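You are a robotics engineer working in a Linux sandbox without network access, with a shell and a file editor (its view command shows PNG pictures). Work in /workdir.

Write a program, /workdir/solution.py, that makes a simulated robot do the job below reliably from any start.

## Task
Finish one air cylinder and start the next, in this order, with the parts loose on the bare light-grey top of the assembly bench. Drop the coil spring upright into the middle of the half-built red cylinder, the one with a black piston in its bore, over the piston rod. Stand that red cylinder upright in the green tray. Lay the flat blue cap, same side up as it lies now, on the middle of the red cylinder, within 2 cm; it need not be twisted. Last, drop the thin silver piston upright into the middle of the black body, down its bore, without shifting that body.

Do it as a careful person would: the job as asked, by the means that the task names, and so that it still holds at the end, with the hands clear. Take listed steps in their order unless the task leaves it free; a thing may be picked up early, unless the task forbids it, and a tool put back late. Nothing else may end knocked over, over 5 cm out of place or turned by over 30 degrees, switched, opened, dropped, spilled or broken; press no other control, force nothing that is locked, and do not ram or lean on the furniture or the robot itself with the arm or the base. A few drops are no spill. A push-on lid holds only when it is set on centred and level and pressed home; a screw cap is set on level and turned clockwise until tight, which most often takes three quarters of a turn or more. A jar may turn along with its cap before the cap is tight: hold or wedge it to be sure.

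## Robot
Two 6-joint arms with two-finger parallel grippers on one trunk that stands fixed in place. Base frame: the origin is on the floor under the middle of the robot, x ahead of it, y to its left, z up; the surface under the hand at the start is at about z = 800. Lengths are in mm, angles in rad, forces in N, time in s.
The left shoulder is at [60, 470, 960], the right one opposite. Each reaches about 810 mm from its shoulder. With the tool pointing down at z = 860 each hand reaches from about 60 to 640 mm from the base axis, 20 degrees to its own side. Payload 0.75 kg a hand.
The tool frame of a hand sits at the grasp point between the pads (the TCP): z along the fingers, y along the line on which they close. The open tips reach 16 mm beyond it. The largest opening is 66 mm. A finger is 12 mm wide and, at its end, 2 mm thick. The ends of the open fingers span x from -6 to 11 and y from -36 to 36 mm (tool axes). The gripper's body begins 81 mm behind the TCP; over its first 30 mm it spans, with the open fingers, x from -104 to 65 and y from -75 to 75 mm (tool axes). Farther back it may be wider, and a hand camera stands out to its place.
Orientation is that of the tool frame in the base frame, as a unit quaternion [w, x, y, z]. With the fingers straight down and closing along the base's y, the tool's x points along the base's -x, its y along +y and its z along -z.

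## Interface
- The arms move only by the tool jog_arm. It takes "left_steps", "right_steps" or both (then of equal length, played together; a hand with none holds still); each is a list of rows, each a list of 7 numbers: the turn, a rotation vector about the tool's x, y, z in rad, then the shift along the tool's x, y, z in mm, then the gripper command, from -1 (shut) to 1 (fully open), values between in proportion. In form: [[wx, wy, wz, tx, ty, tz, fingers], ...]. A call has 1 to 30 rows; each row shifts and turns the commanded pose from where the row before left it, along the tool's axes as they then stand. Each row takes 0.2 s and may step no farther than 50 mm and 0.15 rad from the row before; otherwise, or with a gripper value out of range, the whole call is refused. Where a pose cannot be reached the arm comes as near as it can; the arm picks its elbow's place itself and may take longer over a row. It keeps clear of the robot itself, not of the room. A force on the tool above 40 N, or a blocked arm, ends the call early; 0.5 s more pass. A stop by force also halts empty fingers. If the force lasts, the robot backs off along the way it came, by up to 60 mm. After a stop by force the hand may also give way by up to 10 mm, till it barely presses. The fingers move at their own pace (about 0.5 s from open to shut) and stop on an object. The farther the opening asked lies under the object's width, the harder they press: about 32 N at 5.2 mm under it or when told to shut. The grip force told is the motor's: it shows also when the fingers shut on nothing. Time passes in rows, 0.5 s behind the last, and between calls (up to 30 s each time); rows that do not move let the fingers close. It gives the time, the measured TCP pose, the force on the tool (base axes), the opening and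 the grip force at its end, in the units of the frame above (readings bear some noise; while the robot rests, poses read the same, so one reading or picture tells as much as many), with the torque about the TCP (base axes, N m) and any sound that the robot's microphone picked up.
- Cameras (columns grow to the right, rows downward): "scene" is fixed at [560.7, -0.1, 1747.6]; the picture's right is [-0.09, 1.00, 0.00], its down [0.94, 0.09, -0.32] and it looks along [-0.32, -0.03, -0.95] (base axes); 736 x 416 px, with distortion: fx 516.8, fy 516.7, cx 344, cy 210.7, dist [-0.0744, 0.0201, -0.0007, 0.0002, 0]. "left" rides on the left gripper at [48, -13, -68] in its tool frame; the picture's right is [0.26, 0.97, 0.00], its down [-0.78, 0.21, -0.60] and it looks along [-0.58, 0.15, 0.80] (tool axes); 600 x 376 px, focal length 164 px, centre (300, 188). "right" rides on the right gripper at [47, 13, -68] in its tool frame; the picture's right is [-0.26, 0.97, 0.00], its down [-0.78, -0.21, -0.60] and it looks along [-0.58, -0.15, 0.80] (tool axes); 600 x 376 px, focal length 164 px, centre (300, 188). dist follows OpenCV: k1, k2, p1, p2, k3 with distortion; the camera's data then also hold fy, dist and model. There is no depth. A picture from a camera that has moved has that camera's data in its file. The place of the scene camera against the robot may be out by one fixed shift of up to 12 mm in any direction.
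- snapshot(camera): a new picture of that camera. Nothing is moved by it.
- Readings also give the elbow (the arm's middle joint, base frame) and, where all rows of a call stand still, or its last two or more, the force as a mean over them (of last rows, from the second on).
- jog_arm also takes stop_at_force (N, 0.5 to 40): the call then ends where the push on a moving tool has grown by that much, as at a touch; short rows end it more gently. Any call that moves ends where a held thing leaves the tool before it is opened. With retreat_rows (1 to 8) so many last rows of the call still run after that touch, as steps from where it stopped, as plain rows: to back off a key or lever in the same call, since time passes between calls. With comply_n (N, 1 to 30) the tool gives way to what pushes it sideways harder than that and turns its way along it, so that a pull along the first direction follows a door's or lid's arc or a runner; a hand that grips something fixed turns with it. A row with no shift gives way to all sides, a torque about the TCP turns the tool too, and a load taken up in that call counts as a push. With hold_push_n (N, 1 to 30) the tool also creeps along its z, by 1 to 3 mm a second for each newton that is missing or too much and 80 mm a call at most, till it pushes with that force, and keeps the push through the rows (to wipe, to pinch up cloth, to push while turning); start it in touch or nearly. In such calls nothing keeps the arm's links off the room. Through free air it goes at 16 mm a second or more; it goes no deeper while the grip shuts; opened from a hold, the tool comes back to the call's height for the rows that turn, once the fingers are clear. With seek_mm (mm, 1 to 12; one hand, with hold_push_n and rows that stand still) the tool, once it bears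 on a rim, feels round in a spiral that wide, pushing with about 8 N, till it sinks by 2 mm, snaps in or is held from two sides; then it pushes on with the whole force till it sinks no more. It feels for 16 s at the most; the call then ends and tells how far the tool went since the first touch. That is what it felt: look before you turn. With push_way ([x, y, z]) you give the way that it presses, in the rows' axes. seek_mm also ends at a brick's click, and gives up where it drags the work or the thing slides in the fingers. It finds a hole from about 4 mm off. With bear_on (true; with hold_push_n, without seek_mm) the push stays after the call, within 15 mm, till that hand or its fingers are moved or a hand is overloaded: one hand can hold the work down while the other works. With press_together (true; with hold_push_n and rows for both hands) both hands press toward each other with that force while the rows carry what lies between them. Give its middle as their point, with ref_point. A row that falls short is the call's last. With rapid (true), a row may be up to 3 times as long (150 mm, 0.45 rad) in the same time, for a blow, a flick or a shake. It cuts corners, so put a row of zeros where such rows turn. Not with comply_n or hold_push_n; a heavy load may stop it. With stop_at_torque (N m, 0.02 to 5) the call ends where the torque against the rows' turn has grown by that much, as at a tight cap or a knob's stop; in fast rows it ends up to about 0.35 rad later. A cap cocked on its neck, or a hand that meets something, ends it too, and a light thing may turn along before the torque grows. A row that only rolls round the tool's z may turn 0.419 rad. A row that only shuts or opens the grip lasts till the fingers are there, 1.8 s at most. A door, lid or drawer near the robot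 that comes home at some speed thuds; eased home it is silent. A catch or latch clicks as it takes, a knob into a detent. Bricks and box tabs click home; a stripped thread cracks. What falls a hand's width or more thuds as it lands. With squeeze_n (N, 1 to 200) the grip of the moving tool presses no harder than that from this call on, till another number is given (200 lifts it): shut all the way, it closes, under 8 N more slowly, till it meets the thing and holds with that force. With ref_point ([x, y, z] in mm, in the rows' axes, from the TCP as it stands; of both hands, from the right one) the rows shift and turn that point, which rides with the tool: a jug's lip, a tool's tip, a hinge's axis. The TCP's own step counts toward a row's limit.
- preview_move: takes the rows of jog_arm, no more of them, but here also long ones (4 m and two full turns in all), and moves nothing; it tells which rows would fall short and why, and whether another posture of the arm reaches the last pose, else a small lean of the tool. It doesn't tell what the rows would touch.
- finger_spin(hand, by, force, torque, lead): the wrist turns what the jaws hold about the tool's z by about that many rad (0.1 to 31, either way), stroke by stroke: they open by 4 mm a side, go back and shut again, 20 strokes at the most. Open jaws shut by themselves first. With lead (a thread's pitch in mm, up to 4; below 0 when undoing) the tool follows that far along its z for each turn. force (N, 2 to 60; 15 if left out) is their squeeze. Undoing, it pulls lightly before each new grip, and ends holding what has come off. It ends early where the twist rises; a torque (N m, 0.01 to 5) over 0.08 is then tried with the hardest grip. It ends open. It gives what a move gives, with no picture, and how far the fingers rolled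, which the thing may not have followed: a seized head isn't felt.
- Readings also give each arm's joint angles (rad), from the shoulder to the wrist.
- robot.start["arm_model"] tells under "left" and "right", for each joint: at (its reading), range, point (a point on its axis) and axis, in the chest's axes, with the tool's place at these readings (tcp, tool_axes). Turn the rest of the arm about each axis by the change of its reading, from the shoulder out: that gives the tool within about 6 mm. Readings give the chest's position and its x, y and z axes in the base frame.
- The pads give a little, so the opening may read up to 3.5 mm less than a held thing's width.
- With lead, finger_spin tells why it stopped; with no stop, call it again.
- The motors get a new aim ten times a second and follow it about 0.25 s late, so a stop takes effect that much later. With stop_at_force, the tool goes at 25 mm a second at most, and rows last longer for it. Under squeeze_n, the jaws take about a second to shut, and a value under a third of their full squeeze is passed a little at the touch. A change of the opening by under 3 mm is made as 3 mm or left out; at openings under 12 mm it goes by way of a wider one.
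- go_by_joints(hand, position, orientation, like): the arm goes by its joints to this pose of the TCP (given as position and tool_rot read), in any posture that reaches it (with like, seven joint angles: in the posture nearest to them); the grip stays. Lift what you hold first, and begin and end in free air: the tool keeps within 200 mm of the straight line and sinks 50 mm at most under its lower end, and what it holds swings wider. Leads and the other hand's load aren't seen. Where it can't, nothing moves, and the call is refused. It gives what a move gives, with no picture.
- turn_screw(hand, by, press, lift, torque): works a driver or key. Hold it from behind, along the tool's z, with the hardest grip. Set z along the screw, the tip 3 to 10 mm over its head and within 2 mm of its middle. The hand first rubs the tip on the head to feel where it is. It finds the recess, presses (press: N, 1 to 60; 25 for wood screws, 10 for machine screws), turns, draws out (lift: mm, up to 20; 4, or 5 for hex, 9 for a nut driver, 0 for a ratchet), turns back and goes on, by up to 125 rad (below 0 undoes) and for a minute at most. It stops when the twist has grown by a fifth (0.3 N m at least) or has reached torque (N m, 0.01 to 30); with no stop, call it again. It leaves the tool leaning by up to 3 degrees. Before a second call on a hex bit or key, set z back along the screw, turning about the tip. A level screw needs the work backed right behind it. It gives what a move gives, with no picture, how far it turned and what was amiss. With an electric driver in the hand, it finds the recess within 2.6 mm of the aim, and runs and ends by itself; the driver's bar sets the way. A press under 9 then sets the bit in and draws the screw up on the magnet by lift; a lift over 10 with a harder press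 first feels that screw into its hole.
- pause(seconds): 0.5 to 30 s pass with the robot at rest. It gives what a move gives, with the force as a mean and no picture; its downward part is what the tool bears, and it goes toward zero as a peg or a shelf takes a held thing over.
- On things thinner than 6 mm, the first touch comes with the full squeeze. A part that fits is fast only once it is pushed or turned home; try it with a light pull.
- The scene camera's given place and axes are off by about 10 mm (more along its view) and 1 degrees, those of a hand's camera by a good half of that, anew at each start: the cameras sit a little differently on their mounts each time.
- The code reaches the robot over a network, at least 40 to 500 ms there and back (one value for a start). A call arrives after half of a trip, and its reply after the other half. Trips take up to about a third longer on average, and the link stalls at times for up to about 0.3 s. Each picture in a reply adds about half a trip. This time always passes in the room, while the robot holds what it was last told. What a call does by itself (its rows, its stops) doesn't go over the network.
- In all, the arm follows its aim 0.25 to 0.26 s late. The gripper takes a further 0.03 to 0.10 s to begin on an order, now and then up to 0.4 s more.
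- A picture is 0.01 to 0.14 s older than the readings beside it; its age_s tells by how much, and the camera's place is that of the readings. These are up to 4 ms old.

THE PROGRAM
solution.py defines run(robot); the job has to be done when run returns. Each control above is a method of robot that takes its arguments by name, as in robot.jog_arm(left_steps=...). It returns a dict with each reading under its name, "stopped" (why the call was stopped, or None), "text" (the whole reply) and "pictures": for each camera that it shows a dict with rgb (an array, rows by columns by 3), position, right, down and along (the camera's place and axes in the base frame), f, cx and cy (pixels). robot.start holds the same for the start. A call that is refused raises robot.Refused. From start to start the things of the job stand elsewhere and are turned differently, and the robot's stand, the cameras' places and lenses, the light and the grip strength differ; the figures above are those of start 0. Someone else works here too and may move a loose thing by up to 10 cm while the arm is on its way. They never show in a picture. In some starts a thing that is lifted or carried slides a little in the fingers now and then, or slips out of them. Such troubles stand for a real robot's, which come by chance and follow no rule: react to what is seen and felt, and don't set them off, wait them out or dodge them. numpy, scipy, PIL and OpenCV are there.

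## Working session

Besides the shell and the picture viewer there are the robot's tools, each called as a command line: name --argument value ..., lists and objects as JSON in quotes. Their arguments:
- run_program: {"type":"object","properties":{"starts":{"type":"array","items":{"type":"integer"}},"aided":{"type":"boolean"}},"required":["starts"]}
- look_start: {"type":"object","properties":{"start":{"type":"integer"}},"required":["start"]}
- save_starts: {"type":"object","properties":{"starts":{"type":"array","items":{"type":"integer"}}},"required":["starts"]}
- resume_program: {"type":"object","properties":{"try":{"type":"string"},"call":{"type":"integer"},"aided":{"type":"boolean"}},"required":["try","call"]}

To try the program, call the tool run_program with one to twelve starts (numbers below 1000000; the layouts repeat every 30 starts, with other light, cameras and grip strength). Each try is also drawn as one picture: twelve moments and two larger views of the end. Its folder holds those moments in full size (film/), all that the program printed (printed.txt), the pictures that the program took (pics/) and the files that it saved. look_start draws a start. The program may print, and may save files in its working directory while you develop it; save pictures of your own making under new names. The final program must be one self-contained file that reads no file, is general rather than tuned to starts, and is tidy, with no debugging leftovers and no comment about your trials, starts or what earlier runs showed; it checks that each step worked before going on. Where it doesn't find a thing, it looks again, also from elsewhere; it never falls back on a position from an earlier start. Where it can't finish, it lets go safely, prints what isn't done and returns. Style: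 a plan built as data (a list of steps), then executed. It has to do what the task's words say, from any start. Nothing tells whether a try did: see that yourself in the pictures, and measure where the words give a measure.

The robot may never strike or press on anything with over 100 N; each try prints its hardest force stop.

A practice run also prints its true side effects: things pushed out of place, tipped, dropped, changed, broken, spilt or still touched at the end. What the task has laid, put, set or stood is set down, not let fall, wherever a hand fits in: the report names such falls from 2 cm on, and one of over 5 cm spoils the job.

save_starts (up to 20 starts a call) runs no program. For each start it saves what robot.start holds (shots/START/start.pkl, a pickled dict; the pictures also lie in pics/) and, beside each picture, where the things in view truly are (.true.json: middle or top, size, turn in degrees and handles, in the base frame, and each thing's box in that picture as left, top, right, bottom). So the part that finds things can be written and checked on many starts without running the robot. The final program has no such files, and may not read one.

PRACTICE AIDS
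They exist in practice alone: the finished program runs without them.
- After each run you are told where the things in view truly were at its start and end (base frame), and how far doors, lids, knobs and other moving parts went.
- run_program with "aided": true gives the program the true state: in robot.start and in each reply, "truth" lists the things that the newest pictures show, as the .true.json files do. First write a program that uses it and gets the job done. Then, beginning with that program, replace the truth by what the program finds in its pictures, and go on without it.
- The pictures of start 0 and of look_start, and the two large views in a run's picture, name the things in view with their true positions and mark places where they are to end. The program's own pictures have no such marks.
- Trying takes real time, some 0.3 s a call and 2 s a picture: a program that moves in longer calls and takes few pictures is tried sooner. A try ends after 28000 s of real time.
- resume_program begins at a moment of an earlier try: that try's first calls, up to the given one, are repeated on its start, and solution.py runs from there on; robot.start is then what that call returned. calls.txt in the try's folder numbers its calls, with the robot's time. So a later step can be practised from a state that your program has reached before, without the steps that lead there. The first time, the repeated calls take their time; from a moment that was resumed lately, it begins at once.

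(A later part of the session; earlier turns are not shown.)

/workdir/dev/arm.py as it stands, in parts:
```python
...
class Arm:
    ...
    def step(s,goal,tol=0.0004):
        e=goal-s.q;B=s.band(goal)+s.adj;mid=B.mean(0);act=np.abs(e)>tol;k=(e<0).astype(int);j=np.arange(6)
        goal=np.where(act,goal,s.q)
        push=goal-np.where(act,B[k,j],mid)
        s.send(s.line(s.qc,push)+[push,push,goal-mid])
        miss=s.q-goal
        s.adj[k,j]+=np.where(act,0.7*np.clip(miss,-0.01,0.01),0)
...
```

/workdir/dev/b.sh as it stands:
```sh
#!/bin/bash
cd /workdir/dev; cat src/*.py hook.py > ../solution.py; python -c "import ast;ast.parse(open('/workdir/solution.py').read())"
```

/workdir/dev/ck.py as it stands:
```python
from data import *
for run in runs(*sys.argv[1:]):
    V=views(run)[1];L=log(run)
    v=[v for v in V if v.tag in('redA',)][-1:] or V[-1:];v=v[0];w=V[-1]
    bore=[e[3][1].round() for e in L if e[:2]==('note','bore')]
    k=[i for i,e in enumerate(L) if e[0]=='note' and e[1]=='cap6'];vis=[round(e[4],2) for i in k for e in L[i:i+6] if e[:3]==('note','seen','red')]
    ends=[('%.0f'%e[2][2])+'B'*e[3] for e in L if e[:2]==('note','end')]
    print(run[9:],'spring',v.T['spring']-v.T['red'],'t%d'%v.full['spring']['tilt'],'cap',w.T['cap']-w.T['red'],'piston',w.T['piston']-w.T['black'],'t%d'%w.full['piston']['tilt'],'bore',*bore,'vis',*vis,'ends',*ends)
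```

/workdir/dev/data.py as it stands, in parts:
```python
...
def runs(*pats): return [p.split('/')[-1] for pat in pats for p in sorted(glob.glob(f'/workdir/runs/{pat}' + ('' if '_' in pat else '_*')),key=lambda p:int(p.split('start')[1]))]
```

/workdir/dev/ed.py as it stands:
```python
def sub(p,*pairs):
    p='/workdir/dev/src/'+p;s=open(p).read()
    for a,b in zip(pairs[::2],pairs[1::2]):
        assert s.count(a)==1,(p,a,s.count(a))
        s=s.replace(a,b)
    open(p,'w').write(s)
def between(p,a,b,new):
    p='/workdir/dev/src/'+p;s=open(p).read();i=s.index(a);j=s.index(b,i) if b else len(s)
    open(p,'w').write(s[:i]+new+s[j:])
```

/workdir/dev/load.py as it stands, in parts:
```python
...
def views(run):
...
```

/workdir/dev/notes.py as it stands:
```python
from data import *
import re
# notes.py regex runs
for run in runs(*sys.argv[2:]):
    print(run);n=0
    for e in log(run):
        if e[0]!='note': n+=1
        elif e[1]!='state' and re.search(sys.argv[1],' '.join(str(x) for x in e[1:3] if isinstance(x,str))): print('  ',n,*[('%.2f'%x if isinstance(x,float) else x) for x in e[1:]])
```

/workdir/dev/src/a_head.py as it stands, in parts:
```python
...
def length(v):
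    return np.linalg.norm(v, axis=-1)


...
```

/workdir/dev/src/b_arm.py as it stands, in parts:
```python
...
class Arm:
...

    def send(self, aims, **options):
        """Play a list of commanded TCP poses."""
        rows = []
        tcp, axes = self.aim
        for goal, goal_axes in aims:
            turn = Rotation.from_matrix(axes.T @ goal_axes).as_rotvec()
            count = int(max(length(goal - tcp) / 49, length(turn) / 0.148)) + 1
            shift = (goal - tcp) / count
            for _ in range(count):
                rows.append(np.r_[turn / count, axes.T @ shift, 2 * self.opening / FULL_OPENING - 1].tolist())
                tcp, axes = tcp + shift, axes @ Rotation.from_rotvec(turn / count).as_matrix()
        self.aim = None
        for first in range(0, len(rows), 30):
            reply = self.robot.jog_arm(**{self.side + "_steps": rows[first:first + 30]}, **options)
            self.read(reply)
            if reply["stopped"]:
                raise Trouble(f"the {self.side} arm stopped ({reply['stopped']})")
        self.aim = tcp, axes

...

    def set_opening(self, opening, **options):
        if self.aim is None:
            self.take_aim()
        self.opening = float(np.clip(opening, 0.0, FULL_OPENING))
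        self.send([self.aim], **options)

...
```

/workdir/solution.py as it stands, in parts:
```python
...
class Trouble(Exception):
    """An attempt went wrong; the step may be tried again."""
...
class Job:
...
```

```bash
cd /workdir/dev; python ck.py 027 2>&1 | cut -c1-150; cat > z7.py <<'E'
from data import *
for run in runs('014','015','016','017','019','020','021','023','024','025','026','027'):
    V=views(run)[1][:50]
    for u,v in zip(V,V[1:]):
        for n in v.T:
            if n in u.T and length((v.T[n]-u.T[n])[:2])>15 and abs(v.T[n][2]-u.T[n][2])<2 and length(u.T[n]-next(w.T[n] for w in V if n in w.T))<3 and not (v.tag[:-1]==n and v.tag[-1] in '6789A'): print(run[9:],n,u.tag,v.tag,'%.0f'%length(v.T[n]-u.T[n]),end='; ')
E
python z7.py; python notes.py '^(search)' 027 | tr '\n' ' '
```

```text
102 spring [-2.  0.  3.] t0 cap [-2. -1. 17.] piston [-1.  0.  2.] t0 bore 37.0 91.0 vis 1.0 ends 5 0 2 4
103 spring [0. 0. 3.] t0 cap [ 0.  0. 14.] piston [ 1. -1.  2.] t0 bore 24.0 63.0 vis 1.0 ends 2 -1 1 3
104 spring [-1.  0.  3.] t0 cap [ 0.  0. 14.] piston [0. 0. 2.] t0 bore 30.0 71.0 vis 1.0 ends 2 -1 1 3
105 spring [0. 0. 3.] t0 cap [ 0.  0. 14.] piston [1. 0. 2.] t0 bore 29.0 122.0 vis 1.0 ends 2 -1 1 0
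106 spring [ 1. -2.  3.] t0 cap [ 0.  0. 14.] piston [1. 1. 2.] t0 bore 25.0 90.0 vis 1.0 ends 2 -1 -1 4
107 spring [0. 0. 3.] t0 cap [ 0.  0. 14.] piston [-1.  1.  2.] t0 bore 45.0 108.0 vis 1.0 ends 2 -2 1 4
108 spring [1. 0. 3.] t0 cap [ 0.  0. 14.] piston [0. 0. 2.] t0 bore 38.0 98.0 vis 1.0 ends 3 -0 1 0
109 spring [0. 0. 3.] t0 cap [ 0.  0. 14.] piston [0. 1. 2.] t0 bore 62.0 99.0 vis 1.0 ends 3 0 2 -0
110 spring [0. 0. 3.] t0 cap [ 0.  0. 14.] piston [-1.  0.  2.] t0 bore 52.0 120.0 vis 1.0 ends 2 -2 -1 4
111 spring [0. 0. 3.] t0 cap [ 0.  0. 14.] piston [0. 0. 2.] t0 bore 35.0 120.0 vis 1.0 ends 2 -2 -1 -2
112 spring [1. 1. 3.] t0 cap [ 0.  0. 14.] piston [0. 0. 2.] t0 bore 44.0 107.0 vis 1.0 ends 4 1 1 4
113 spring [ 0. -1.  3.] t0 cap [ 0.  0. 14.] piston [0. 0. 2.] t0 bore 34.0 109.0 vis 1.0 ends 4 -2 -1 3
40 spring survey spring0 99; 50 piston survey spring0 56; 55 spring spring0 spring2 64; 58 spring spring0 spring2 57; 58 spring spring0 spring2 71; 63 piston springA red0 87; 66 spring spring0 spring2 73; 66 spring survey spring0 53; 70 piston piston0 piston2 54; 74 black spring0 spring2 98; 75 spring spring0 spring2 81; 71 piston capA piston0 77; 77 spring spring0 spring2 68; 78 piston piston0 piston2 77; 82 spring spring0 spring2 72; 84 spring spring0 spring2 74; 47 piston piston0 piston2 95; 51 spring spring0 spring2 99; 40 spring spring0 spring2 88; 105 spring survey spring0 87; 027_start102 027_start103 027_start104 027_start105    93 search 027_start106 027_start107 027_start108 027_start109 027_start110 027_start111 027_start112 027_start113 
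```

```bash
cd /workdir/dev; python - <<'E'
from ed import *
sub('b_arm.py','''            reply = self.robot.jog_arm(**{self.side + "_steps": rows[first:first + 30]}, **options)
''','''            try:
                reply = self.robot.jog_arm(**{self.side + "_steps": rows[first:first + 30]})
            except self.robot.Refused as refusal:
                raise Trouble(f"the {self.side} arm refused to move ({refusal})") from refusal
''','def send(self, aims, **options):','def send(self, aims):','def set_opening(self, opening, **options):','def set_opening(self, opening):','self.send([self.aim], **options)','self.send([self.aim])')
E
cat > drop.py <<'E'

_pick = Job.pick
_done = set()
def _faulty(self, step):
    _pick(self, step)
    if step.part in _FAULTY and step.part not in _done:
        _done.add(step.part)
        self.arm.set_opening(self.arm.width + 6); self.arm.set_opening(0)
Job.pick = _faulty
ATTEMPTS = 7
E
./b.sh; (echo "_FAULTY = ('red', 'cap', 'piston')"; cat drop.py) >> ../solution.py
```

```text
(no output)
```

run_program --starts '[102,104,106,110,112]' --aided true

```text
start 102: the program ran to its end; ended at 567 s after 357 calls; force stops 0; side effects: none; picture: runs/028_start102/film.png
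truly, at the start (base frame, mm): half-built cylinder middle [337.0, -23.0, 812.0], turned -90.0 degrees; finished tray top [470.0, -304.0, 803.0], turned 106.0 degrees; dispensed cylinder cap middle [336.0, -209.0, 804.0], turned 139.0 degrees; thin piston middle [354.0, 154.0, 810.0], turned -41.0 degrees; narrow-bore cylinder body middle [310.0, 84.0, 811.0], turned -131.0 degrees; wide piston middle [337.0, -23.0, 813.0], turned -105.0 degrees; finished tray middle [470.0, -304.0, 807.0], turned 106.0 degrees; gauge lever middle [657.0, -323.0, 940.0], turned to -0.0 degrees (shut 0.0, open 55.0)
truly, at the end (base frame, mm): half-built cylinder middle [471.0, -305.0, 816.0], turned -126.0 degrees; finished tray top [470.0, -304.0, 803.0], turned 106.0 degrees; dispensed cylinder cap middle [471.0, -305.0, 830.0], turned 116.0 degrees; thin piston middle [311.0, 84.0, 813.0], turned -38.0 degrees; narrow-bore cylinder body middle [310.0, 84.0, 811.0], turned -131.0 degrees; finished tray middle [470.0, -304.0, 807.0], turned 106.0 degrees; gauge lever middle [657.0, -323.0, 940.0], turned to -0.0 degrees (shut 0.0, open 55.0)
truly, parts that move: gauge lever turns from 0 (shut) to 55 (open) degrees: -0 at the start, -0 to -0 on the way, -0 at the end; left plug front thumb screw turns from 0 (shut) to 270 (open) degrees: 0 at the start, 0 to 0 on the way, 0 at the end; left plug rear thumb screw turns from 0 (shut) to 270 (open) degrees: 0 at the start, 0 to 0 on the way, 0 at the end; right plug front thumb screw turns from 0 (shut) to 270 (open) degrees: 0 at the start, 0 to 0 on the way, 0 at the end; gauge foot slides from 0 (shut) to 58 (open) mm: -0 at the start, -0 to -0 on the way, -0 at the end; right plug rear thumb screw turns from 0 (shut) to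 270 (open) degrees: 0 at the start, 0 to 0 on the way, 0 at the end
While trying to drop the coil spring into the red cylinder: the spring part was not at its place.
While trying to stand the red cylinder in the green tray: the red part slipped out of the fingers.
While trying to lay the blue cap on the red cylinder: the cap part slipped out of the fingers.
While trying to drop the thin piston into the black body: the piston part slipped out of the fingers.
calls 358 pics 46 cpu 32

start 104: the program ran to its end; ended at 406 s after 385 calls; force stops 0; side effects: none; picture: runs/028_start104/film.png
truly, at the start (base frame, mm): coil spring middle [442.0, 207.0, 807.0], turned -70.0 degrees; half-built cylinder middle [475.0, 81.0, 812.0], turned -90.0 degrees; finished tray top [435.0, -102.0, 803.0], turned -97.0 degrees; dispensed cylinder cap middle [301.0, -92.0, 804.0], turned 39.0 degrees; thin piston middle [348.0, 148.0, 810.0], turned -57.0 degrees; narrow-bore cylinder body middle [425.0, 152.0, 811.0], turned -54.0 degrees; finished tray middle [435.0, -102.0, 807.0], turned -97.0 degrees; wide piston middle [475.0, 81.0, 813.0], turned -105.0 degrees; right signal plug middle [707.0, -88.0, 851.0], turned -90.0 degrees; right signal cable middle [741.0, -61.0, 862.0]; gauge lever middle [657.0, -372.0, 940.0], turned to -0.0 degrees (shut 0.0, open 55.0)
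truly, at the end (base frame, mm): half-built cylinder middle [440.0, -54.0, 816.0], turned -107.0 degrees; finished tray top [435.0, -102.0, 803.0], turned -97.0 degrees; dispensed cylinder cap middle [440.0, -54.0, 830.0], turned 29.0 degrees; thin piston middle [424.0, 152.0, 813.0], turned -96.0 degrees; narrow-bore cylinder body middle [425.0, 152.0, 811.0], turned -54.0 degrees; gauge lever middle [657.0, -372.0, 940.0], turned to -0.0 degrees (shut 0.0, open 55.0)
truly, parts that move: gauge lever turns from 0 (shut) to 55 (open) degrees: -0 at the start, -0 to -0 on the way, -0 at the end; left plug front thumb screw turns from 0 (shut) to 270 (open) degrees: 0 at the start, 0 to 0 on the way, 0 at the end; left plug rear thumb screw turns from 0 (shut) to 270 (open) degrees: 0 at the start, 0 to 0 on the way, 0 at the end; right plug front thumb screw turns from 0 (shut) to 270 (open) degrees: 0 at the start, 0 to 0 on the way, 0 at the end; gauge zero key slides from 0 (shut) to 3 (open) mm: -0 at the start, -0 to -0 on the way, -0 at the end; gauge foot slides from 0 (shut) to 58 (open) mm: -0 at the start, -0 to -0 on the way, -0 at the end; leak tester guard turns from 0 (shut) to 100 (open) degrees: 0 at the start, 0 to 0 on the way, 0 at the end; right plug rear thumb screw turns from 0 (shut) to 270 (open) degrees: 0 at the start, 0 to 0 on the way, 0 at the end
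While trying to stand the red cylinder in the green tray: the red part slipped out of the fingers.
While trying to lay the blue cap on the red cylinder: the cap part slipped out of the fingers.
While trying to drop the thin piston into the black body: the piston part slipped out of the fingers.
calls 386 pics 46 cpu 31

start 106: the program ran to its end; ended at 423 s after 385 calls; force stops 0; side effects: none; picture: runs/028_start106/film.png
truly, at the start (base frame, mm): coil spring middle [482.0, 122.0, 807.0], turned -77.0 degrees; half-built cylinder middle [525.0, 60.0, 812.0], turned -90.0 degrees; finished tray top [516.0, -176.0, 803.0], turned 180.0 degrees; dispensed cylinder cap middle [422.0, -62.0, 804.0], turned -27.0 degrees; thin piston middle [399.0, 37.0, 810.0], turned 18.0 degrees; narrow-bore cylinder body middle [511.0, 254.0, 811.0], turned 160.0 degrees; finished tray middle [516.0, -176.0, 807.0], turned 180.0 degrees; wide piston middle [525.0, 60.0, 813.0], turned -105.0 degrees; right plug front thumb screw middle [734.0, -88.0, 860.0], turned to 0.0 degrees (shut 0.0, open 270.0)
truly, at the end (base frame, mm): half-built cylinder middle [515.0, -177.0, 816.0], turned -111.0 degrees; finished tray top [516.0, -176.0, 803.0], turned 180.0 degrees; dispensed cylinder cap middle [515.0, -177.0, 830.0], turned -42.0 degrees; thin piston middle [511.0, 254.0, 813.0], turned 40.0 degrees; narrow-bore cylinder body middle [512.0, 254.0, 811.0], turned 160.0 degrees; finished tray middle [516.0, -176.0, 807.0], turned 180.0 degrees
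truly, parts that move: right plug front thumb screw turns from 0 (shut) to 270 (open) degrees: 0 at the start, 0 to 0 on the way, 0 at the end; left plug front thumb screw turns from 0 (shut) to 270 (open) degrees: 0 at the start, 0 to 0 on the way, 0 at the end; left plug rear thumb screw turns from 0 (shut) to 270 (open) degrees: 0 at the start, 0 to 0 on the way, 0 at the end; right plug rear thumb screw turns from 0 (shut) to 270 (open) degrees: 0 at the start, 0 to 0 on the way, 0 at the end; gauge lever turns from 0 (shut) to 55 (open) degrees: -0 at the start, -0 to -0 on the way, -0 at the end; gauge zero key slides from 0 (shut) to 3 (open) mm: -0 at the start, -0 to -0 on the way, -0 at the end; gauge foot slides from 0 (shut) to 58 (open) mm: -0 at the start, -0 to -0 on the way, -0 at the end; leak tester guard turns from 0 (shut) to 100 (open) degrees: 0 at the start, 0 to 0 on the way, 0 at the end
While trying to stand the red cylinder in the green tray: the red part slipped out of the fingers.
While trying to lay the blue cap on the red cylinder: the cap part slipped out of the fingers.
While trying to drop the thin piston into the black body: the piston part slipped out of the fingers.
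calls 386 pics 44 cpu 28

start 110: the program ran to its end; ended at 402 s after 361 calls; force stops 0; side effects: none; picture: runs/028_start110/film.png
truly, at the start (base frame, mm): coil spring middle [434.0, 91.0, 807.0], turned -20.0 degrees; half-built cylinder middle [475.0, 8.0, 812.0], turned -90.0 degrees; finished tray top [471.0, -240.0, 803.0], turned 87.0 degrees; dispensed cylinder cap middle [457.0, -56.0, 804.0], turned -155.0 degrees; thin piston middle [424.0, 147.0, 810.0], turned 159.0 degrees; narrow-bore cylinder body middle [563.0, 157.0, 811.0], turned 90.0 degrees; wide piston middle [475.0, 8.0, 813.0], turned -105.0 degrees; finished tray middle [471.0, -240.0, 807.0], turned 87.0 degrees; right plug front thumb screw middle [684.0, 62.0, 860.0], turned to 0.0 degrees (shut 0.0, open 270.0); gauge lever middle [657.0, -223.0, 940.0], turned to -0.0 degrees (shut 0.0, open 55.0); right signal plug middle [707.0, 62.0, 851.0], turned -90.0 degrees
truly, at the end (base frame, mm): half-built cylinder middle [472.0, -239.0, 816.0], turned -112.0 degrees; finished tray top [471.0, -240.0, 803.0], turned 87.0 degrees; dispensed cylinder cap middle [472.0, -239.0, 830.0], turned -171.0 degrees; thin piston middle [565.0, 156.0, 813.0], turned 164.0 degrees; narrow-bore cylinder body middle [564.0, 156.0, 811.0], turned 90.0 degrees; finished tray middle [471.0, -240.0, 807.0], turned 87.0 degrees
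truly, parts that move: right plug front thumb screw turns from 0 (shut) to 270 (open) degrees: 0 at the start, 0 to 0 on the way, 0 at the end; gauge lever turns from 0 (shut) to 55 (open) degrees: -0 at the start, -0 to -0 on the way, -0 at the end; right plug rear thumb screw turns from 0 (shut) to 270 (open) degrees: 0 at the start, 0 to 0 on the way, 0 at the end; left plug front thumb screw turns from 0 (shut) to 270 (open) degrees: 0 at the start, 0 to 0 on the way, 0 at the end; left plug rear thumb screw turns from 0 (shut) to 270 (open) degrees: 0 at the start, 0 to 0 on the way, 0 at the end; leak tester guard turns from 0 (shut) to 100 (open) degrees: 0 at the start, 0 to 0 on the way, 0 at the end; gauge foot slides from 0 (shut) to 58 (open) mm: -0 at the start, -0 to -0 on the way, -0 at the end
While trying to stand the red cylinder in the green tray: the red part slipped out of the fingers.
While trying to stand the red cylinder in the green tray: the red part was not at its place.
While trying to lay the blue cap on the red cylinder: the cap part slipped out of the fingers.
While trying to drop the thin piston into the black body: the piston part was not at its place.
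While trying to drop the thin piston into the black body: the piston part slipped out of the fingers.
calls 362 pics 47 cpu 35

start 112: the program ran to its end; ended at 475 s after 350 calls; force stops 0; side effects: none; picture: runs/028_start112/film.png
truly, at the start (base frame, mm): coil spring middle [499.0, 101.0, 807.0], turned 138.0 degrees; half-built cylinder middle [421.0, -23.0, 812.0], turned -90.0 degrees; finished tray top [438.0, -293.0, 803.0], turned 94.0 degrees; dispensed cylinder cap middle [272.0, -148.0, 804.0], turned -145.0 degrees; thin piston middle [268.0, 51.0, 810.0], turned 100.0 degrees; narrow-bore cylinder body middle [385.0, 291.0, 811.0], turned -15.0 degrees; wide piston middle [421.0, -23.0, 813.0], turned -105.0 degrees; finished tray middle [438.0, -293.0, 807.0], turned 94.0 degrees; gauge lever middle [657.0, -323.0, 940.0], turned to -0.0 degrees (shut 0.0, open 55.0); right signal plug middle [707.0, -38.0, 851.0], turned -90.0 degrees
truly, at the end (base frame, mm): half-built cylinder middle [438.0, -291.0, 816.0], turned -116.0 degrees; finished tray top [438.0, -293.0, 803.0], turned 94.0 degrees; dispensed cylinder cap middle [438.0, -291.0, 830.0], turned -131.0 degrees; thin piston middle [385.0, 290.0, 813.0], turned 150.0 degrees; narrow-bore cylinder body middle [385.0, 291.0, 811.0], turned -15.0 degrees; finished tray middle [438.0, -293.0, 807.0], turned 94.0 degrees; gauge lever middle [657.0, -323.0, 940.0], turned to -0.0 degrees (shut 0.0, open 55.0)
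truly, parts that move: gauge lever turns from 0 (shut) to 55 (open) degrees: -0 at the start, -0 to -0 on the way, -0 at the end; right plug front thumb screw turns from 0 (shut) to 270 (open) degrees: 0 at the start, 0 to 0 on the way, 0 at the end; right plug rear thumb screw turns from 0 (shut) to 270 (open) degrees: 0 at the start, 0 to 0 on the way, 0 at the end; gauge zero key slides from 0 (shut) to 3 (open) mm: -0 at the start, -0 to -0 on the way, -0 at the end; gauge foot slides from 0 (shut) to 58 (open) mm: -0 at the start, -0 to -0 on the way, -0 at the end; leak tester guard turns from 0 (shut) to 100 (open) degrees: 0 at the start, 0 to 0 on the way, 0 at the end; test key slides from 0 (shut) to 3 (open) mm: -0 at the start, -0 to -0 on the way, -0 at the end
While trying to stand the red cylinder in the green tray: the red part slipped out of the fingers.
While trying to lay the blue cap on the red cylinder: the cap part slipped out of the fingers.
While trying to drop the thin piston into the black body: the piston part slipped out of the fingers.
calls 351 pics 44 cpu 29
```

```bash
cd /workdir/dev; cat f.sh; ./f.sh; wc /workdir/solution.py
```

```text
#!/bin/bash
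cd /workdir/dev; cat src/*.py | grep -v '^ *note(' | sed -e :a -e '/^\n*$/{$d;N;ba' -e '}' > ../solution.py; python -c "import ast;ast.parse(open('/workdir/solution.py').read())"; python -m pyflakes ../solution.py 2>/dev/null; grep -n 'note\|truth\|pickle' ../solution.py; wc ../solution.py
 1234  8014 63490 ../solution.py
 1234  8014 63490 /workdir/solution.py
```

```bash
sed -n 1,420p /workdir/solution.py
```

```text
"""Finish one air cylinder and start the next."""
from collections import namedtuple
from contextlib import suppress

import cv2
import numpy as np
from scipy import ndimage
from scipy.optimize import least_squares
from scipy.spatial.transform import Rotation

# play: how far off its target's middle a part may be; sink: how far below the target's top its foot is let go.
Step = namedtuple("Step", "words part target play sink")
PLAN = [
    Step("drop the coil spring into the red cylinder", "spring", "red", play=0.6, sink=2.0),
    Step("stand the red cylinder in the green tray", "red", "tray", play=4.0, sink=0.5),
    Step("lay the blue cap on the red cylinder", "cap", "red", play=0.6, sink=1.0),
    Step("drop the thin piston into the black body", "piston", "black", play=0.4, sink=3.5),
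]

# width: what the fingers read on it; depth: how far below its top they end; opening: before they shut.
Part = namedtuple("Part", "height radius width depth opening", defaults=(None,) * 3)
PARTS = {
    "spring": Part(14.0, 7.5, width=13.9, depth=6.0, opening=28.0),
    "piston": Part(21.0, 8.0, width=6.4, depth=10.0, opening=26.0),
    "red": Part(25.0, 20.0, width=39.0, depth=13.0, opening=54.0),
    "cap": Part(8.0, 20.0, width=38.6, depth=4.5, opening=54.0),
    "black": Part(22.0, 20.0),
}
TRAY_SIZE, TRAY_FLOOR, TRAY_HEIGHT = np.array([215.0, 84.0]), 3.0, 14.0
BENCH = 800.0
UP = np.array([0.0, 0.0, 1.0])


class Trouble(Exception):
    """An attempt went wrong; the step may be tried again."""


def turn_z(angle):
    c, s, zero = np.cos(angle), np.sin(angle), np.zeros_like(angle)
    return np.stack([c, -s, zero, s, c, zero, zero, zero, zero + 1], -1).reshape(np.shape(angle) + (3, 3))


def turn_y(angle):
    c, s, zero = np.cos(angle), np.sin(angle), np.zeros_like(angle)
    return np.stack([c, zero, s, zero, zero + 1, zero, -s, zero, c], -1).reshape(np.shape(angle) + (3, 3))


def length(v):
    return np.linalg.norm(v, axis=-1)


def unit(v):
    return v / np.maximum(length(v), 1e-9)[..., None]


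# ---------------------------------------------------------------- the arms

UPPER_ARM = np.array([59.55, 0.0, 300.0])
FOREARM = 300.0
HAND = 199.8                              # wrist to TCP
TIP = np.array([2.5, 0.0, 16.0])          # middle between the finger ends, tool frame
REACH = 590.0                             # shoulder to wrist, short of a straight elbow
FULL_OPENING = 66.0
FAVOURED_TURNS = (0.35, 0.9, 1.5)         # of the hand: at first, and after more and more setbacks

# What is calibrated for each arm: joint zeros, shift and twist of the hand, sag of the pitch joints.
ZEROS, SHIFT, TWIST, SAG = slice(0, 6), slice(6, 9), slice(9, 12), slice(12, 15)
ERROR_SPREAD = np.array([0.012] * 3 + [0.04] * 3 + [1.0] * 3 + [0.007] * 3 + [0.015] * 3)


class Arm:
    """One arm. A pose is (x, y, z, turn, lean): the place of the fingertips, the heading of the
    camera's side of the hand against the line from the shoulder, and the fingers' lean that way."""

    def __init__(self, robot, side):
        self.robot, self.side = robot, side
        self.sign = s = -1.0 if side == "left" else 1.0
        self.shoulder = np.array([60.0, -470.0 * s, 960.0])
        self.errors = np.zeros(len(ERROR_SPREAD))
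        self.opening = FULL_OPENING
        self.read(robot.start)
        (tcp, axes), picture = self.forward(self.joints), robot.start["pictures"][side]
        left, _, right = np.linalg.svd(np.array([picture["right"], picture["down"], picture["along"]]).T)
        self.given_mount = axes.T @ (picture["position"] - tcp), axes.T @ left @ right
        self.mount_error = np.zeros(6)
        self.aim = None
        self.favoured_turn = FAVOURED_TURNS[0]

    def forward(self, q):
        """TCP and tool axes at the joint angles q (one set or many)."""
        q = np.moveaxis(q, -1, 0)
        upper = turn_z(self.sign * q[0]) @ turn_y(q[1])
        fore = upper @ turn_y(q[2])
        axes = fore @ turn_z(self.sign * q[3]) @ turn_y(q[4]) @ turn_z(self.sign * q[5])
        return self.shoulder + upper @ UPPER_ARM + FOREARM * fore[..., 2] + HAND * axes[..., 2], axes

    def inverse(self, tcp, axes):
        """Joint angles for a TCP pose, elbow up."""
        wrist = tcp - HAND * axes[:, 2] - self.shoulder
        a, b, c = length(UPPER_ARM), FOREARM, min(length(wrist), 603.0)
        bend = np.arctan2(UPPER_ARM[0], UPPER_ARM[2])
        waist = np.arctan2(wrist[1], wrist[0])
        shoulder = np.arctan2(length(wrist[:2]), wrist[2]) - np.arccos((a * a + c * c - b * b) / (2 * a * c)) - bend
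        elbow = np.pi - np.arccos((a * a + b * b - c * c) / (2 * a * b)) + bend
        m = (turn_z(waist) @ turn_y(shoulder + elbow)).T @ axes
        return np.array([self.sign * waist, shoulder, elbow, self.sign * np.arctan2(m[1, 2], m[0, 2]),
                         np.arccos(np.clip(m[2, 2], -1, 1)), self.sign * np.arctan2(m[2, 1], -m[2, 0])])

    def misreading(self, q, errors):
        """True joint angles minus the read ones."""
        out = length((self.forward(q)[0] - self.shoulder)[..., :2])
        pitch = q[..., 1] + q[..., 2]
        load = np.stack([out / 500 - 1, np.sin(pitch) - 1, np.sin(pitch + q[..., 4]) - 0.4], -1)
        offset = np.zeros_like(q) + errors[ZEROS]
        offset[..., [1, 2, 4]] += errors[SAG] * load
        return offset

    def tool(self, q=None, errors=None):
        """True place of the fingertips and true tool axes at the read joint angles."""
        q = self.joints if q is None else q
        errors = self.errors if errors is None else errors
        tcp, axes = self.forward(q + self.misreading(q, errors))
        return tcp + axes @ (TIP + errors[SHIFT]), axes @ Rotation.from_rotvec(errors[TWIST]).as_matrix()

    def mount(self, error=None):
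        """Place and axes of the hand's camera, seen from the fingertips in tool axes."""
        error = self.mount_error if error is None else error
        place, axes = self.given_mount
        return place + error[:3] - TIP, axes @ Rotation.from_rotvec(error[3:]).as_matrix()

    def camera(self, q, errors=None):
        tip, axes = self.tool(q, errors)
        place, turn = self.mount()
        return tip + axes @ place, axes @ turn

    def bearing(self, point):
        return np.arctan2(point[1] - self.shoulder[1], point[0] - self.shoulder[0])

    def axes_at(self, pose):
        return turn_z(self.bearing(pose) - self.sign * pose[3]) @ turn_y(-pose[4]) @ np.diag([1.0, -1.0, -1.0])

    def backed_off(self, pose, up, back):
        """The pose, raised and drawn back against the hand's heading."""
        heading = turn_z(self.bearing(pose) - self.sign * pose[3])[:, 0]
        return np.r_[pose[:3] + up * UP - back * heading, pose[3:]]

    def wrist_at(self, pose):
        """The wrist's place, seen from the shoulder."""
        return pose[:3] - self.axes_at(pose) @ (TIP + [0, 0, HAND]) - self.shoulder

    def within_reach(self, pose):
        """The pose, drawn in level toward the shoulder where it lies too far out."""
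        wrist = self.wrist_at(pose)
        excess = length(wrist[:2]) - np.sqrt(max(REACH ** 2 - wrist[2] ** 2, 0.0))
        return np.r_[pose[:2] - max(excess, 0.0) * unit(wrist[:2]), pose[2:]]

    def joints_for(self, pose):
        """What the joints read when the hand truly has this pose."""
        axes = self.axes_at(pose) @ Rotation.from_rotvec(-self.errors[TWIST]).as_matrix()
        true = self.inverse(pose[:3] - axes @ (TIP + self.errors[SHIFT]), axes)
        return true - self.misreading(true - self.errors[ZEROS], self.errors)

    @property
    def pose(self):
        tip, axes = self.tool()
        heading = np.arctan2(axes[0, 1], -axes[1, 1])
        turn = self.sign * (self.bearing(tip) - heading) % (2 * np.pi)
        return np.r_[tip, turn, np.arcsin(axes[2, 0])]

    def read(self, reply):
        w, x, y, z = reply[self.side + "_tool_rot"]
        self.joints = self.inverse(np.array(reply[self.side + "_position"]), Rotation.from_quat([x, y, z, w]).as_matrix())
        self.width = reply[self.side + "_gripper_width"]

    def lag(self, q, motion):
        """How far weight and friction keep the joints from their aim while they move like that."""
        out = length((self.forward(q)[0] - self.shoulder)[:2]) / 485
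        weight = np.array([0, 22 * out, 8, 0, -2, 0])
        friction = np.array([2.5, 17 * out, 7.5, 3, 4, 3.5])
        return (weight - friction * np.tanh(motion / 0.001)) / 1000

    def take_aim(self):
        """Make the commanded pose, which rows count from, a known one."""
        tcp, axes = self.forward(self.joints - self.lag(self.joints, 0.0))
        x, y, z, w = Rotation.from_matrix(axes).as_quat().tolist()
        with suppress(self.robot.Refused):      # then the reckoned one has to do
            self.read(self.robot.go_by_joints(hand=self.side, position=tcp.tolist(), orientation=[w, x, y, z]))
        self.aim = tcp, axes

    def send(self, aims):
        """Play a list of commanded TCP poses."""
        rows = []
        tcp, axes = self.aim
        for goal, goal_axes in aims:
            turn = Rotation.from_matrix(axes.T @ goal_axes).as_rotvec()
            count = int(max(length(goal - tcp) / 49, length(turn) / 0.148)) + 1
            shift = (goal - tcp) / count
            for _ in range(count):
                rows.append(np.r_[turn / count, axes.T @ shift, 2 * self.opening / FULL_OPENING - 1].tolist())
                tcp, axes = tcp + shift, axes @ Rotation.from_rotvec(turn / count).as_matrix()
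        self.aim = None
        for first in range(0, len(rows), 30):
            try:
                reply = self.robot.jog_arm(**{self.side + "_steps": rows[first:first + 30]})
            except self.robot.Refused as refusal:
                raise Trouble(f"the {self.side} arm refused to move ({refusal})") from refusal
            self.read(reply)
            if reply["stopped"]:
                raise Trouble(f"the {self.side} arm stopped ({reply['stopped']})")
        self.aim = tcp, axes

    def travel(self, *poses, step=35.0, sinking=False):
        """Go through the poses along straight lines, leading the joints by their lag.

        Ends at rest, or with the joints set to go on sinking."""
        if self.aim is None:
            self.take_aim()
        path = [self.pose]
        for pose in poses:
            start, change = path[-1], np.asarray(pose, float) - path[-1]
            count = int(max(length(change[:3]) / step, length(change[3:]) / 0.12)) + 1
            path += [start + change * k / count for k in range(1, count + 1)]
        joints = np.array([self.joints] + [self.joints_for(self.within_reach(pose)) for pose in path[1:]])
        motion = np.diff(joints, axis=0)
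        aims = [q - self.lag(q, m) for q, m in zip(joints, [motion[0], *motion])]
        aims += [aims[-1], joints[-1] - self.lag(joints[-1], sinking * np.array([0, 1, 0, 0, -1, 0]))]
        self.send([self.forward(q) for q in aims])
        if length(self.tool()[0] - self.tool(joints[-1])[0]) > 20:
            self.aim = None
            raise Trouble(f"the {self.side} arm fell short")

    def come_down(self, pose):
        """Arrive at a pose from a little above it, ready to go on sinking."""
        self.take_aim()
        self.travel(pose + [0, 0, 10, 0, 0], pose, sinking=True)

    def lower(self, goal, pace=1.5, play=np.inf, give=0.022):
        """Sink the fingertips to the goal in short steps, and end sideways within the play of it.

        The shoulder alone sinks and the wrist's light joints steer, so that no heavy joint has to reverse
        through its friction. Tells whether something held the hand up, so that the shoulder fell behind by the give."""
        aim, slack, trims = self.inverse(*self.aim), np.inf, 0
        while True:
            tip = self.tool()[0]
            gap, levers = goal - tip, (self.tool(self.joints + 1e-4 * np.eye(6))[0] - tip) / 1e-4
            slack = min(slack, aim[1] - self.joints[1])
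            push = aim[1] - self.joints[1] - slack
            if push > give:
                aim[1] -= push
                self.send([self.forward(aim)])
                return True
            arrived = gap[2] > -0.5
            trims += arrived
            if arrived and (length(gap[:2]) < play or trims > 8):
                return False
            sink = 0.0 if arrived else np.clip(-gap[2], 0.7, pace) / -levers[1, 2]
            wrist, steer = levers[3:5, :2], (0.35 * np.clip(gap, -5, 5) - sink * levers[1])[:2]
            roll, pitch = np.linalg.solve(wrist @ wrist.T + 30 ** 2 * np.eye(2), wrist @ steer)
            aim += [0, sink, 0, roll, pitch, -roll * np.cos(aim[4])]
            self.send([self.forward(aim)])

    def set_opening(self, opening):
        if self.aim is None:
            self.take_aim()
        self.opening = float(np.clip(opening, 0.0, FULL_OPENING))
        self.send([self.aim])

    def rise(self, height):
        pose = self.pose
        if pose[2] < height - 5:
            self.travel(np.r_[pose[:2], height, pose[3:]], step=20.0)


# ---------------------------------------------------------------- pictures

ROUND = np.linspace(0, 2 * np.pi, 160)
CIRCLE = turn_z(ROUND)[..., 0]


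def sample(image, pixels, order=1, outside=0.0):
    return ndimage.map_coordinates(image, [pixels[..., 1], pixels[..., 0]], order=order, cval=outside)


def pixel_shifts(span):
    return np.stack(np.meshgrid(*[np.arange(-span, span + 1)] * 2), -1)


def grown(mask, margin):
    return cv2.dilate(mask.astype(np.uint8), cv2.getStructuringElement(cv2.MORPH_ELLIPSE, (2 * margin + 1,) * 2))


class Lens:
    """A pinhole camera at a place, with its right, down and forward axes as columns."""

    def __init__(self, picture, place, axes):
        self.f, self.centre = picture["f"], np.array([picture["cx"], picture["cy"]]) - 0.5
        self.place, self.axes = place, axes

    def pixels(self, points):
        seen = (points - self.place) @ self.axes
        return self.f * seen[..., :2] / np.maximum(seen[..., 2:], 1.0) + self.centre

    def scale(self, point):
        """Pixels for each mm at that point."""
        return self.f / max((point - self.place) @ self.axes[:, 2], 30.0)

    def rays(self, pixels):
        flat = (np.asarray(pixels) - self.centre) / self.f
        return unit(np.concatenate([flat, np.ones_like(flat[..., :1])], -1) @ self.axes.T)

    def on_level(self, pixels, height):
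        rays = self.rays(pixels)
        return self.place + rays * (height - self.place[2]) / np.minimum(rays[..., 2:], -0.01)

    def edges(self, points, along, outward):
        """Pixels of points on edges, and the edges' outward normals in the picture."""
        pixels = self.pixels(points)
        normals = unit(self.pixels(points + 0.1 * along) - pixels)[..., ::-1] * [1, -1]
        side = np.sum(normals * (self.pixels(points + 0.1 * outward) - pixels), -1)
        return pixels, normals * np.sign(side)[..., None]


def find_edges(image, hidden, pixels, normals, span):
    """The steepest rise of brightness along each normal: its pixel, and whether it is in view and is an edge."""
    steps = np.arange(-span - 1, span + 1.01, 0.25)
    lines = pixels[:, None] + steps[:, None] * normals[:, None]
    visible = sample(hidden, lines, 0, 1).max(1) == 0
    profile = sample(image, lines)
    slope = 4 * ndimage.gaussian_filter1d(profile, 2.5, order=1, mode="nearest")
    rows, peak = np.arange(len(pixels)), slope[:, 4:-4].argmax(1) + 4
    before, at, after = (slope[rows, peak + k] for k in (-1, 0, 1))
    found = visible & (at > before) & (at >= after) & (at > 0.12 * profile[rows, peak] + 0.002)
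    offset = steps[peak] + np.clip(0.125 * (before - after) / (before - 2 * at + after - 1e-9), -0.25, 0.25)
    return pixels + offset[:, None] * normals, visible, found


def fit_outline(image, hidden, outline, start, spread, spans, tolerance=0.7):
    """Adjust a dark shape till its outline lies on the picture's edges.

    outline(values) gives the outline's pixels and outward normals. Returns the values, the share
    of the outline that is in view, and the share of that which lies on an edge."""
    values = np.array(start, float)
    prior = np.diag(1.0 / np.square(spread))
    for span in spans:
        pixels, normals = outline(values)
        edges, visible, found = find_edges(image, hidden, pixels, normals, span)
        slope = np.stack([np.sum((outline(values + d)[0] - pixels) * normals, 1) for d in 1e-5 * np.eye(len(values))], 1) / 1e-5
        gap, move = np.sum((edges - pixels) * normals, 1), np.zeros(len(values))
        for scale in (span, span / 2, span / 4, span / 4):
            weighted = slope.T * found / (1 + ((gap - slope @ move) / scale) ** 2)
            move = np.linalg.solve(weighted @ slope + prior, weighted @ gap + prior @ (start - values))
        values += move
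    matched = found & (np.abs(gap - slope @ move) < tolerance)
    return values, visible.mean(), matched.sum() / max(visible.sum(), 1)


def drum_outline(lens, top, radius, depth, count=72):
    """Outline of an upright drum with the middle of its top face at the given place."""
    toward = lens.place - top
    half = np.arccos(min(radius / max(length(toward[:2]), 1e-6), 1.0))
    angles = np.linspace(-np.pi, np.pi, count, endpoint=False) + np.pi / count
    outward = turn_z(angles + np.arctan2(toward[1], toward[0]))[..., 0]
    points = top + radius * outward - depth * np.outer(np.abs(angles) < half, UP)
    return lens.edges(points, np.cross(UP, outward), outward)


# A finger, seen from the middle of its end (y outward): its edges that show against the bench,
# as (from, to, outward), and the corners of two blocks that cover all of it.
FINGER_EDGES = (((-3.5, 0, 0), (3.5, 0, 0), (0, -1, 1)),
                ((-6.26, 0.38, -4), (-18.5, 3.76, -40), (-1, -1, 0)),
                ((5.57, 3.53, -3), (10.4, 12.7, -25), (1, 0, 1)))
FINGER_BLOCKS = ([(-5, 0, 0), (5, 0, 0), (-5, 2.3, 0), (5, 2.3, 0), (17.5, 5, -57), (17.5, 26, -57), (-29, 6, -70), (-29, 26, -70)],
                 [(x, y, z) for y in (4, 27) for x, z in ((18, -55), (27, -63), (30, -70), (29, -77), (18, -88), (-25, -88), (-25, -60))])


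def finger_outline(lens, width):
    share = np.linspace(0, 1, 14)[:, None]
    rows = []
    for side in (-1, 1):
        for edge in FINGER_EDGES:
            start, end, outward = np.array(edge) * [1, side, 1]
            rows.append(np.broadcast_arrays(start + share * (end - start) + [0, side * width / 2, 0], unit(end - start), outward))
    return lens.edges(*np.concatenate(rows, 1))


class View:
    """A picture of a hand's camera, with the state of the arm that took it."""

    def __init__(self, arm, picture):
        self.arm, self.picture, self.joints, self.width = arm, picture, arm.joints, arm.width
        self.rgb = picture["rgb"].astype(np.float32) / 255

    def lens(self):
        return Lens(self.picture, *self.arm.camera(self.joints))

    def around(self, image, middle, radii):
        """An image's values along level circles."""
        return sample(image, self.lens().pixels(middle + np.multiply.outer(radii, CIRCLE)))

    def hull(self, pixels):
        """Mask of the convex patch round the given pixels."""
        corners = cv2.convexHull(np.rint(np.clip(pixels, -5000, 5000)).astype(np.int32))
        return cv2.fillConvexPoly(np.zeros(self.rgb.shape[:2], np.uint8), corners, 1)

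    def fingers(self, margin=2):
        """Mask of the pixels that the fingers cover."""
        lens = Lens(self.picture, *self.arm.mount())
        mask = np.max([self.hull(lens.pixels((np.array(block) + [0, self.width / 2, 0]) * [1, side, 1]))
                       for side in (-1, 1) for block in FINGER_BLOCKS], 0)
        mask[-45:] = 1
        return grown(mask, margin)

    def coloured(self, name):
        r, g, b = np.moveaxis(cv2.blur(self.rgb, (3, 3)), -1, 0)
        if name == "red":
            return (r > 1.5 * g) & (r > 1.3 * b) & (r > 0.15)
        if name == "cap":
            return (b > 2.0 * r) & (b > 1.35 * g) & (b > 0.25)
        if name == "tray":
            return (g * g > 1.3 * r * b) & (g > 1.15 * r) & (g > 0.95 * b) & (g > 0.12)
```

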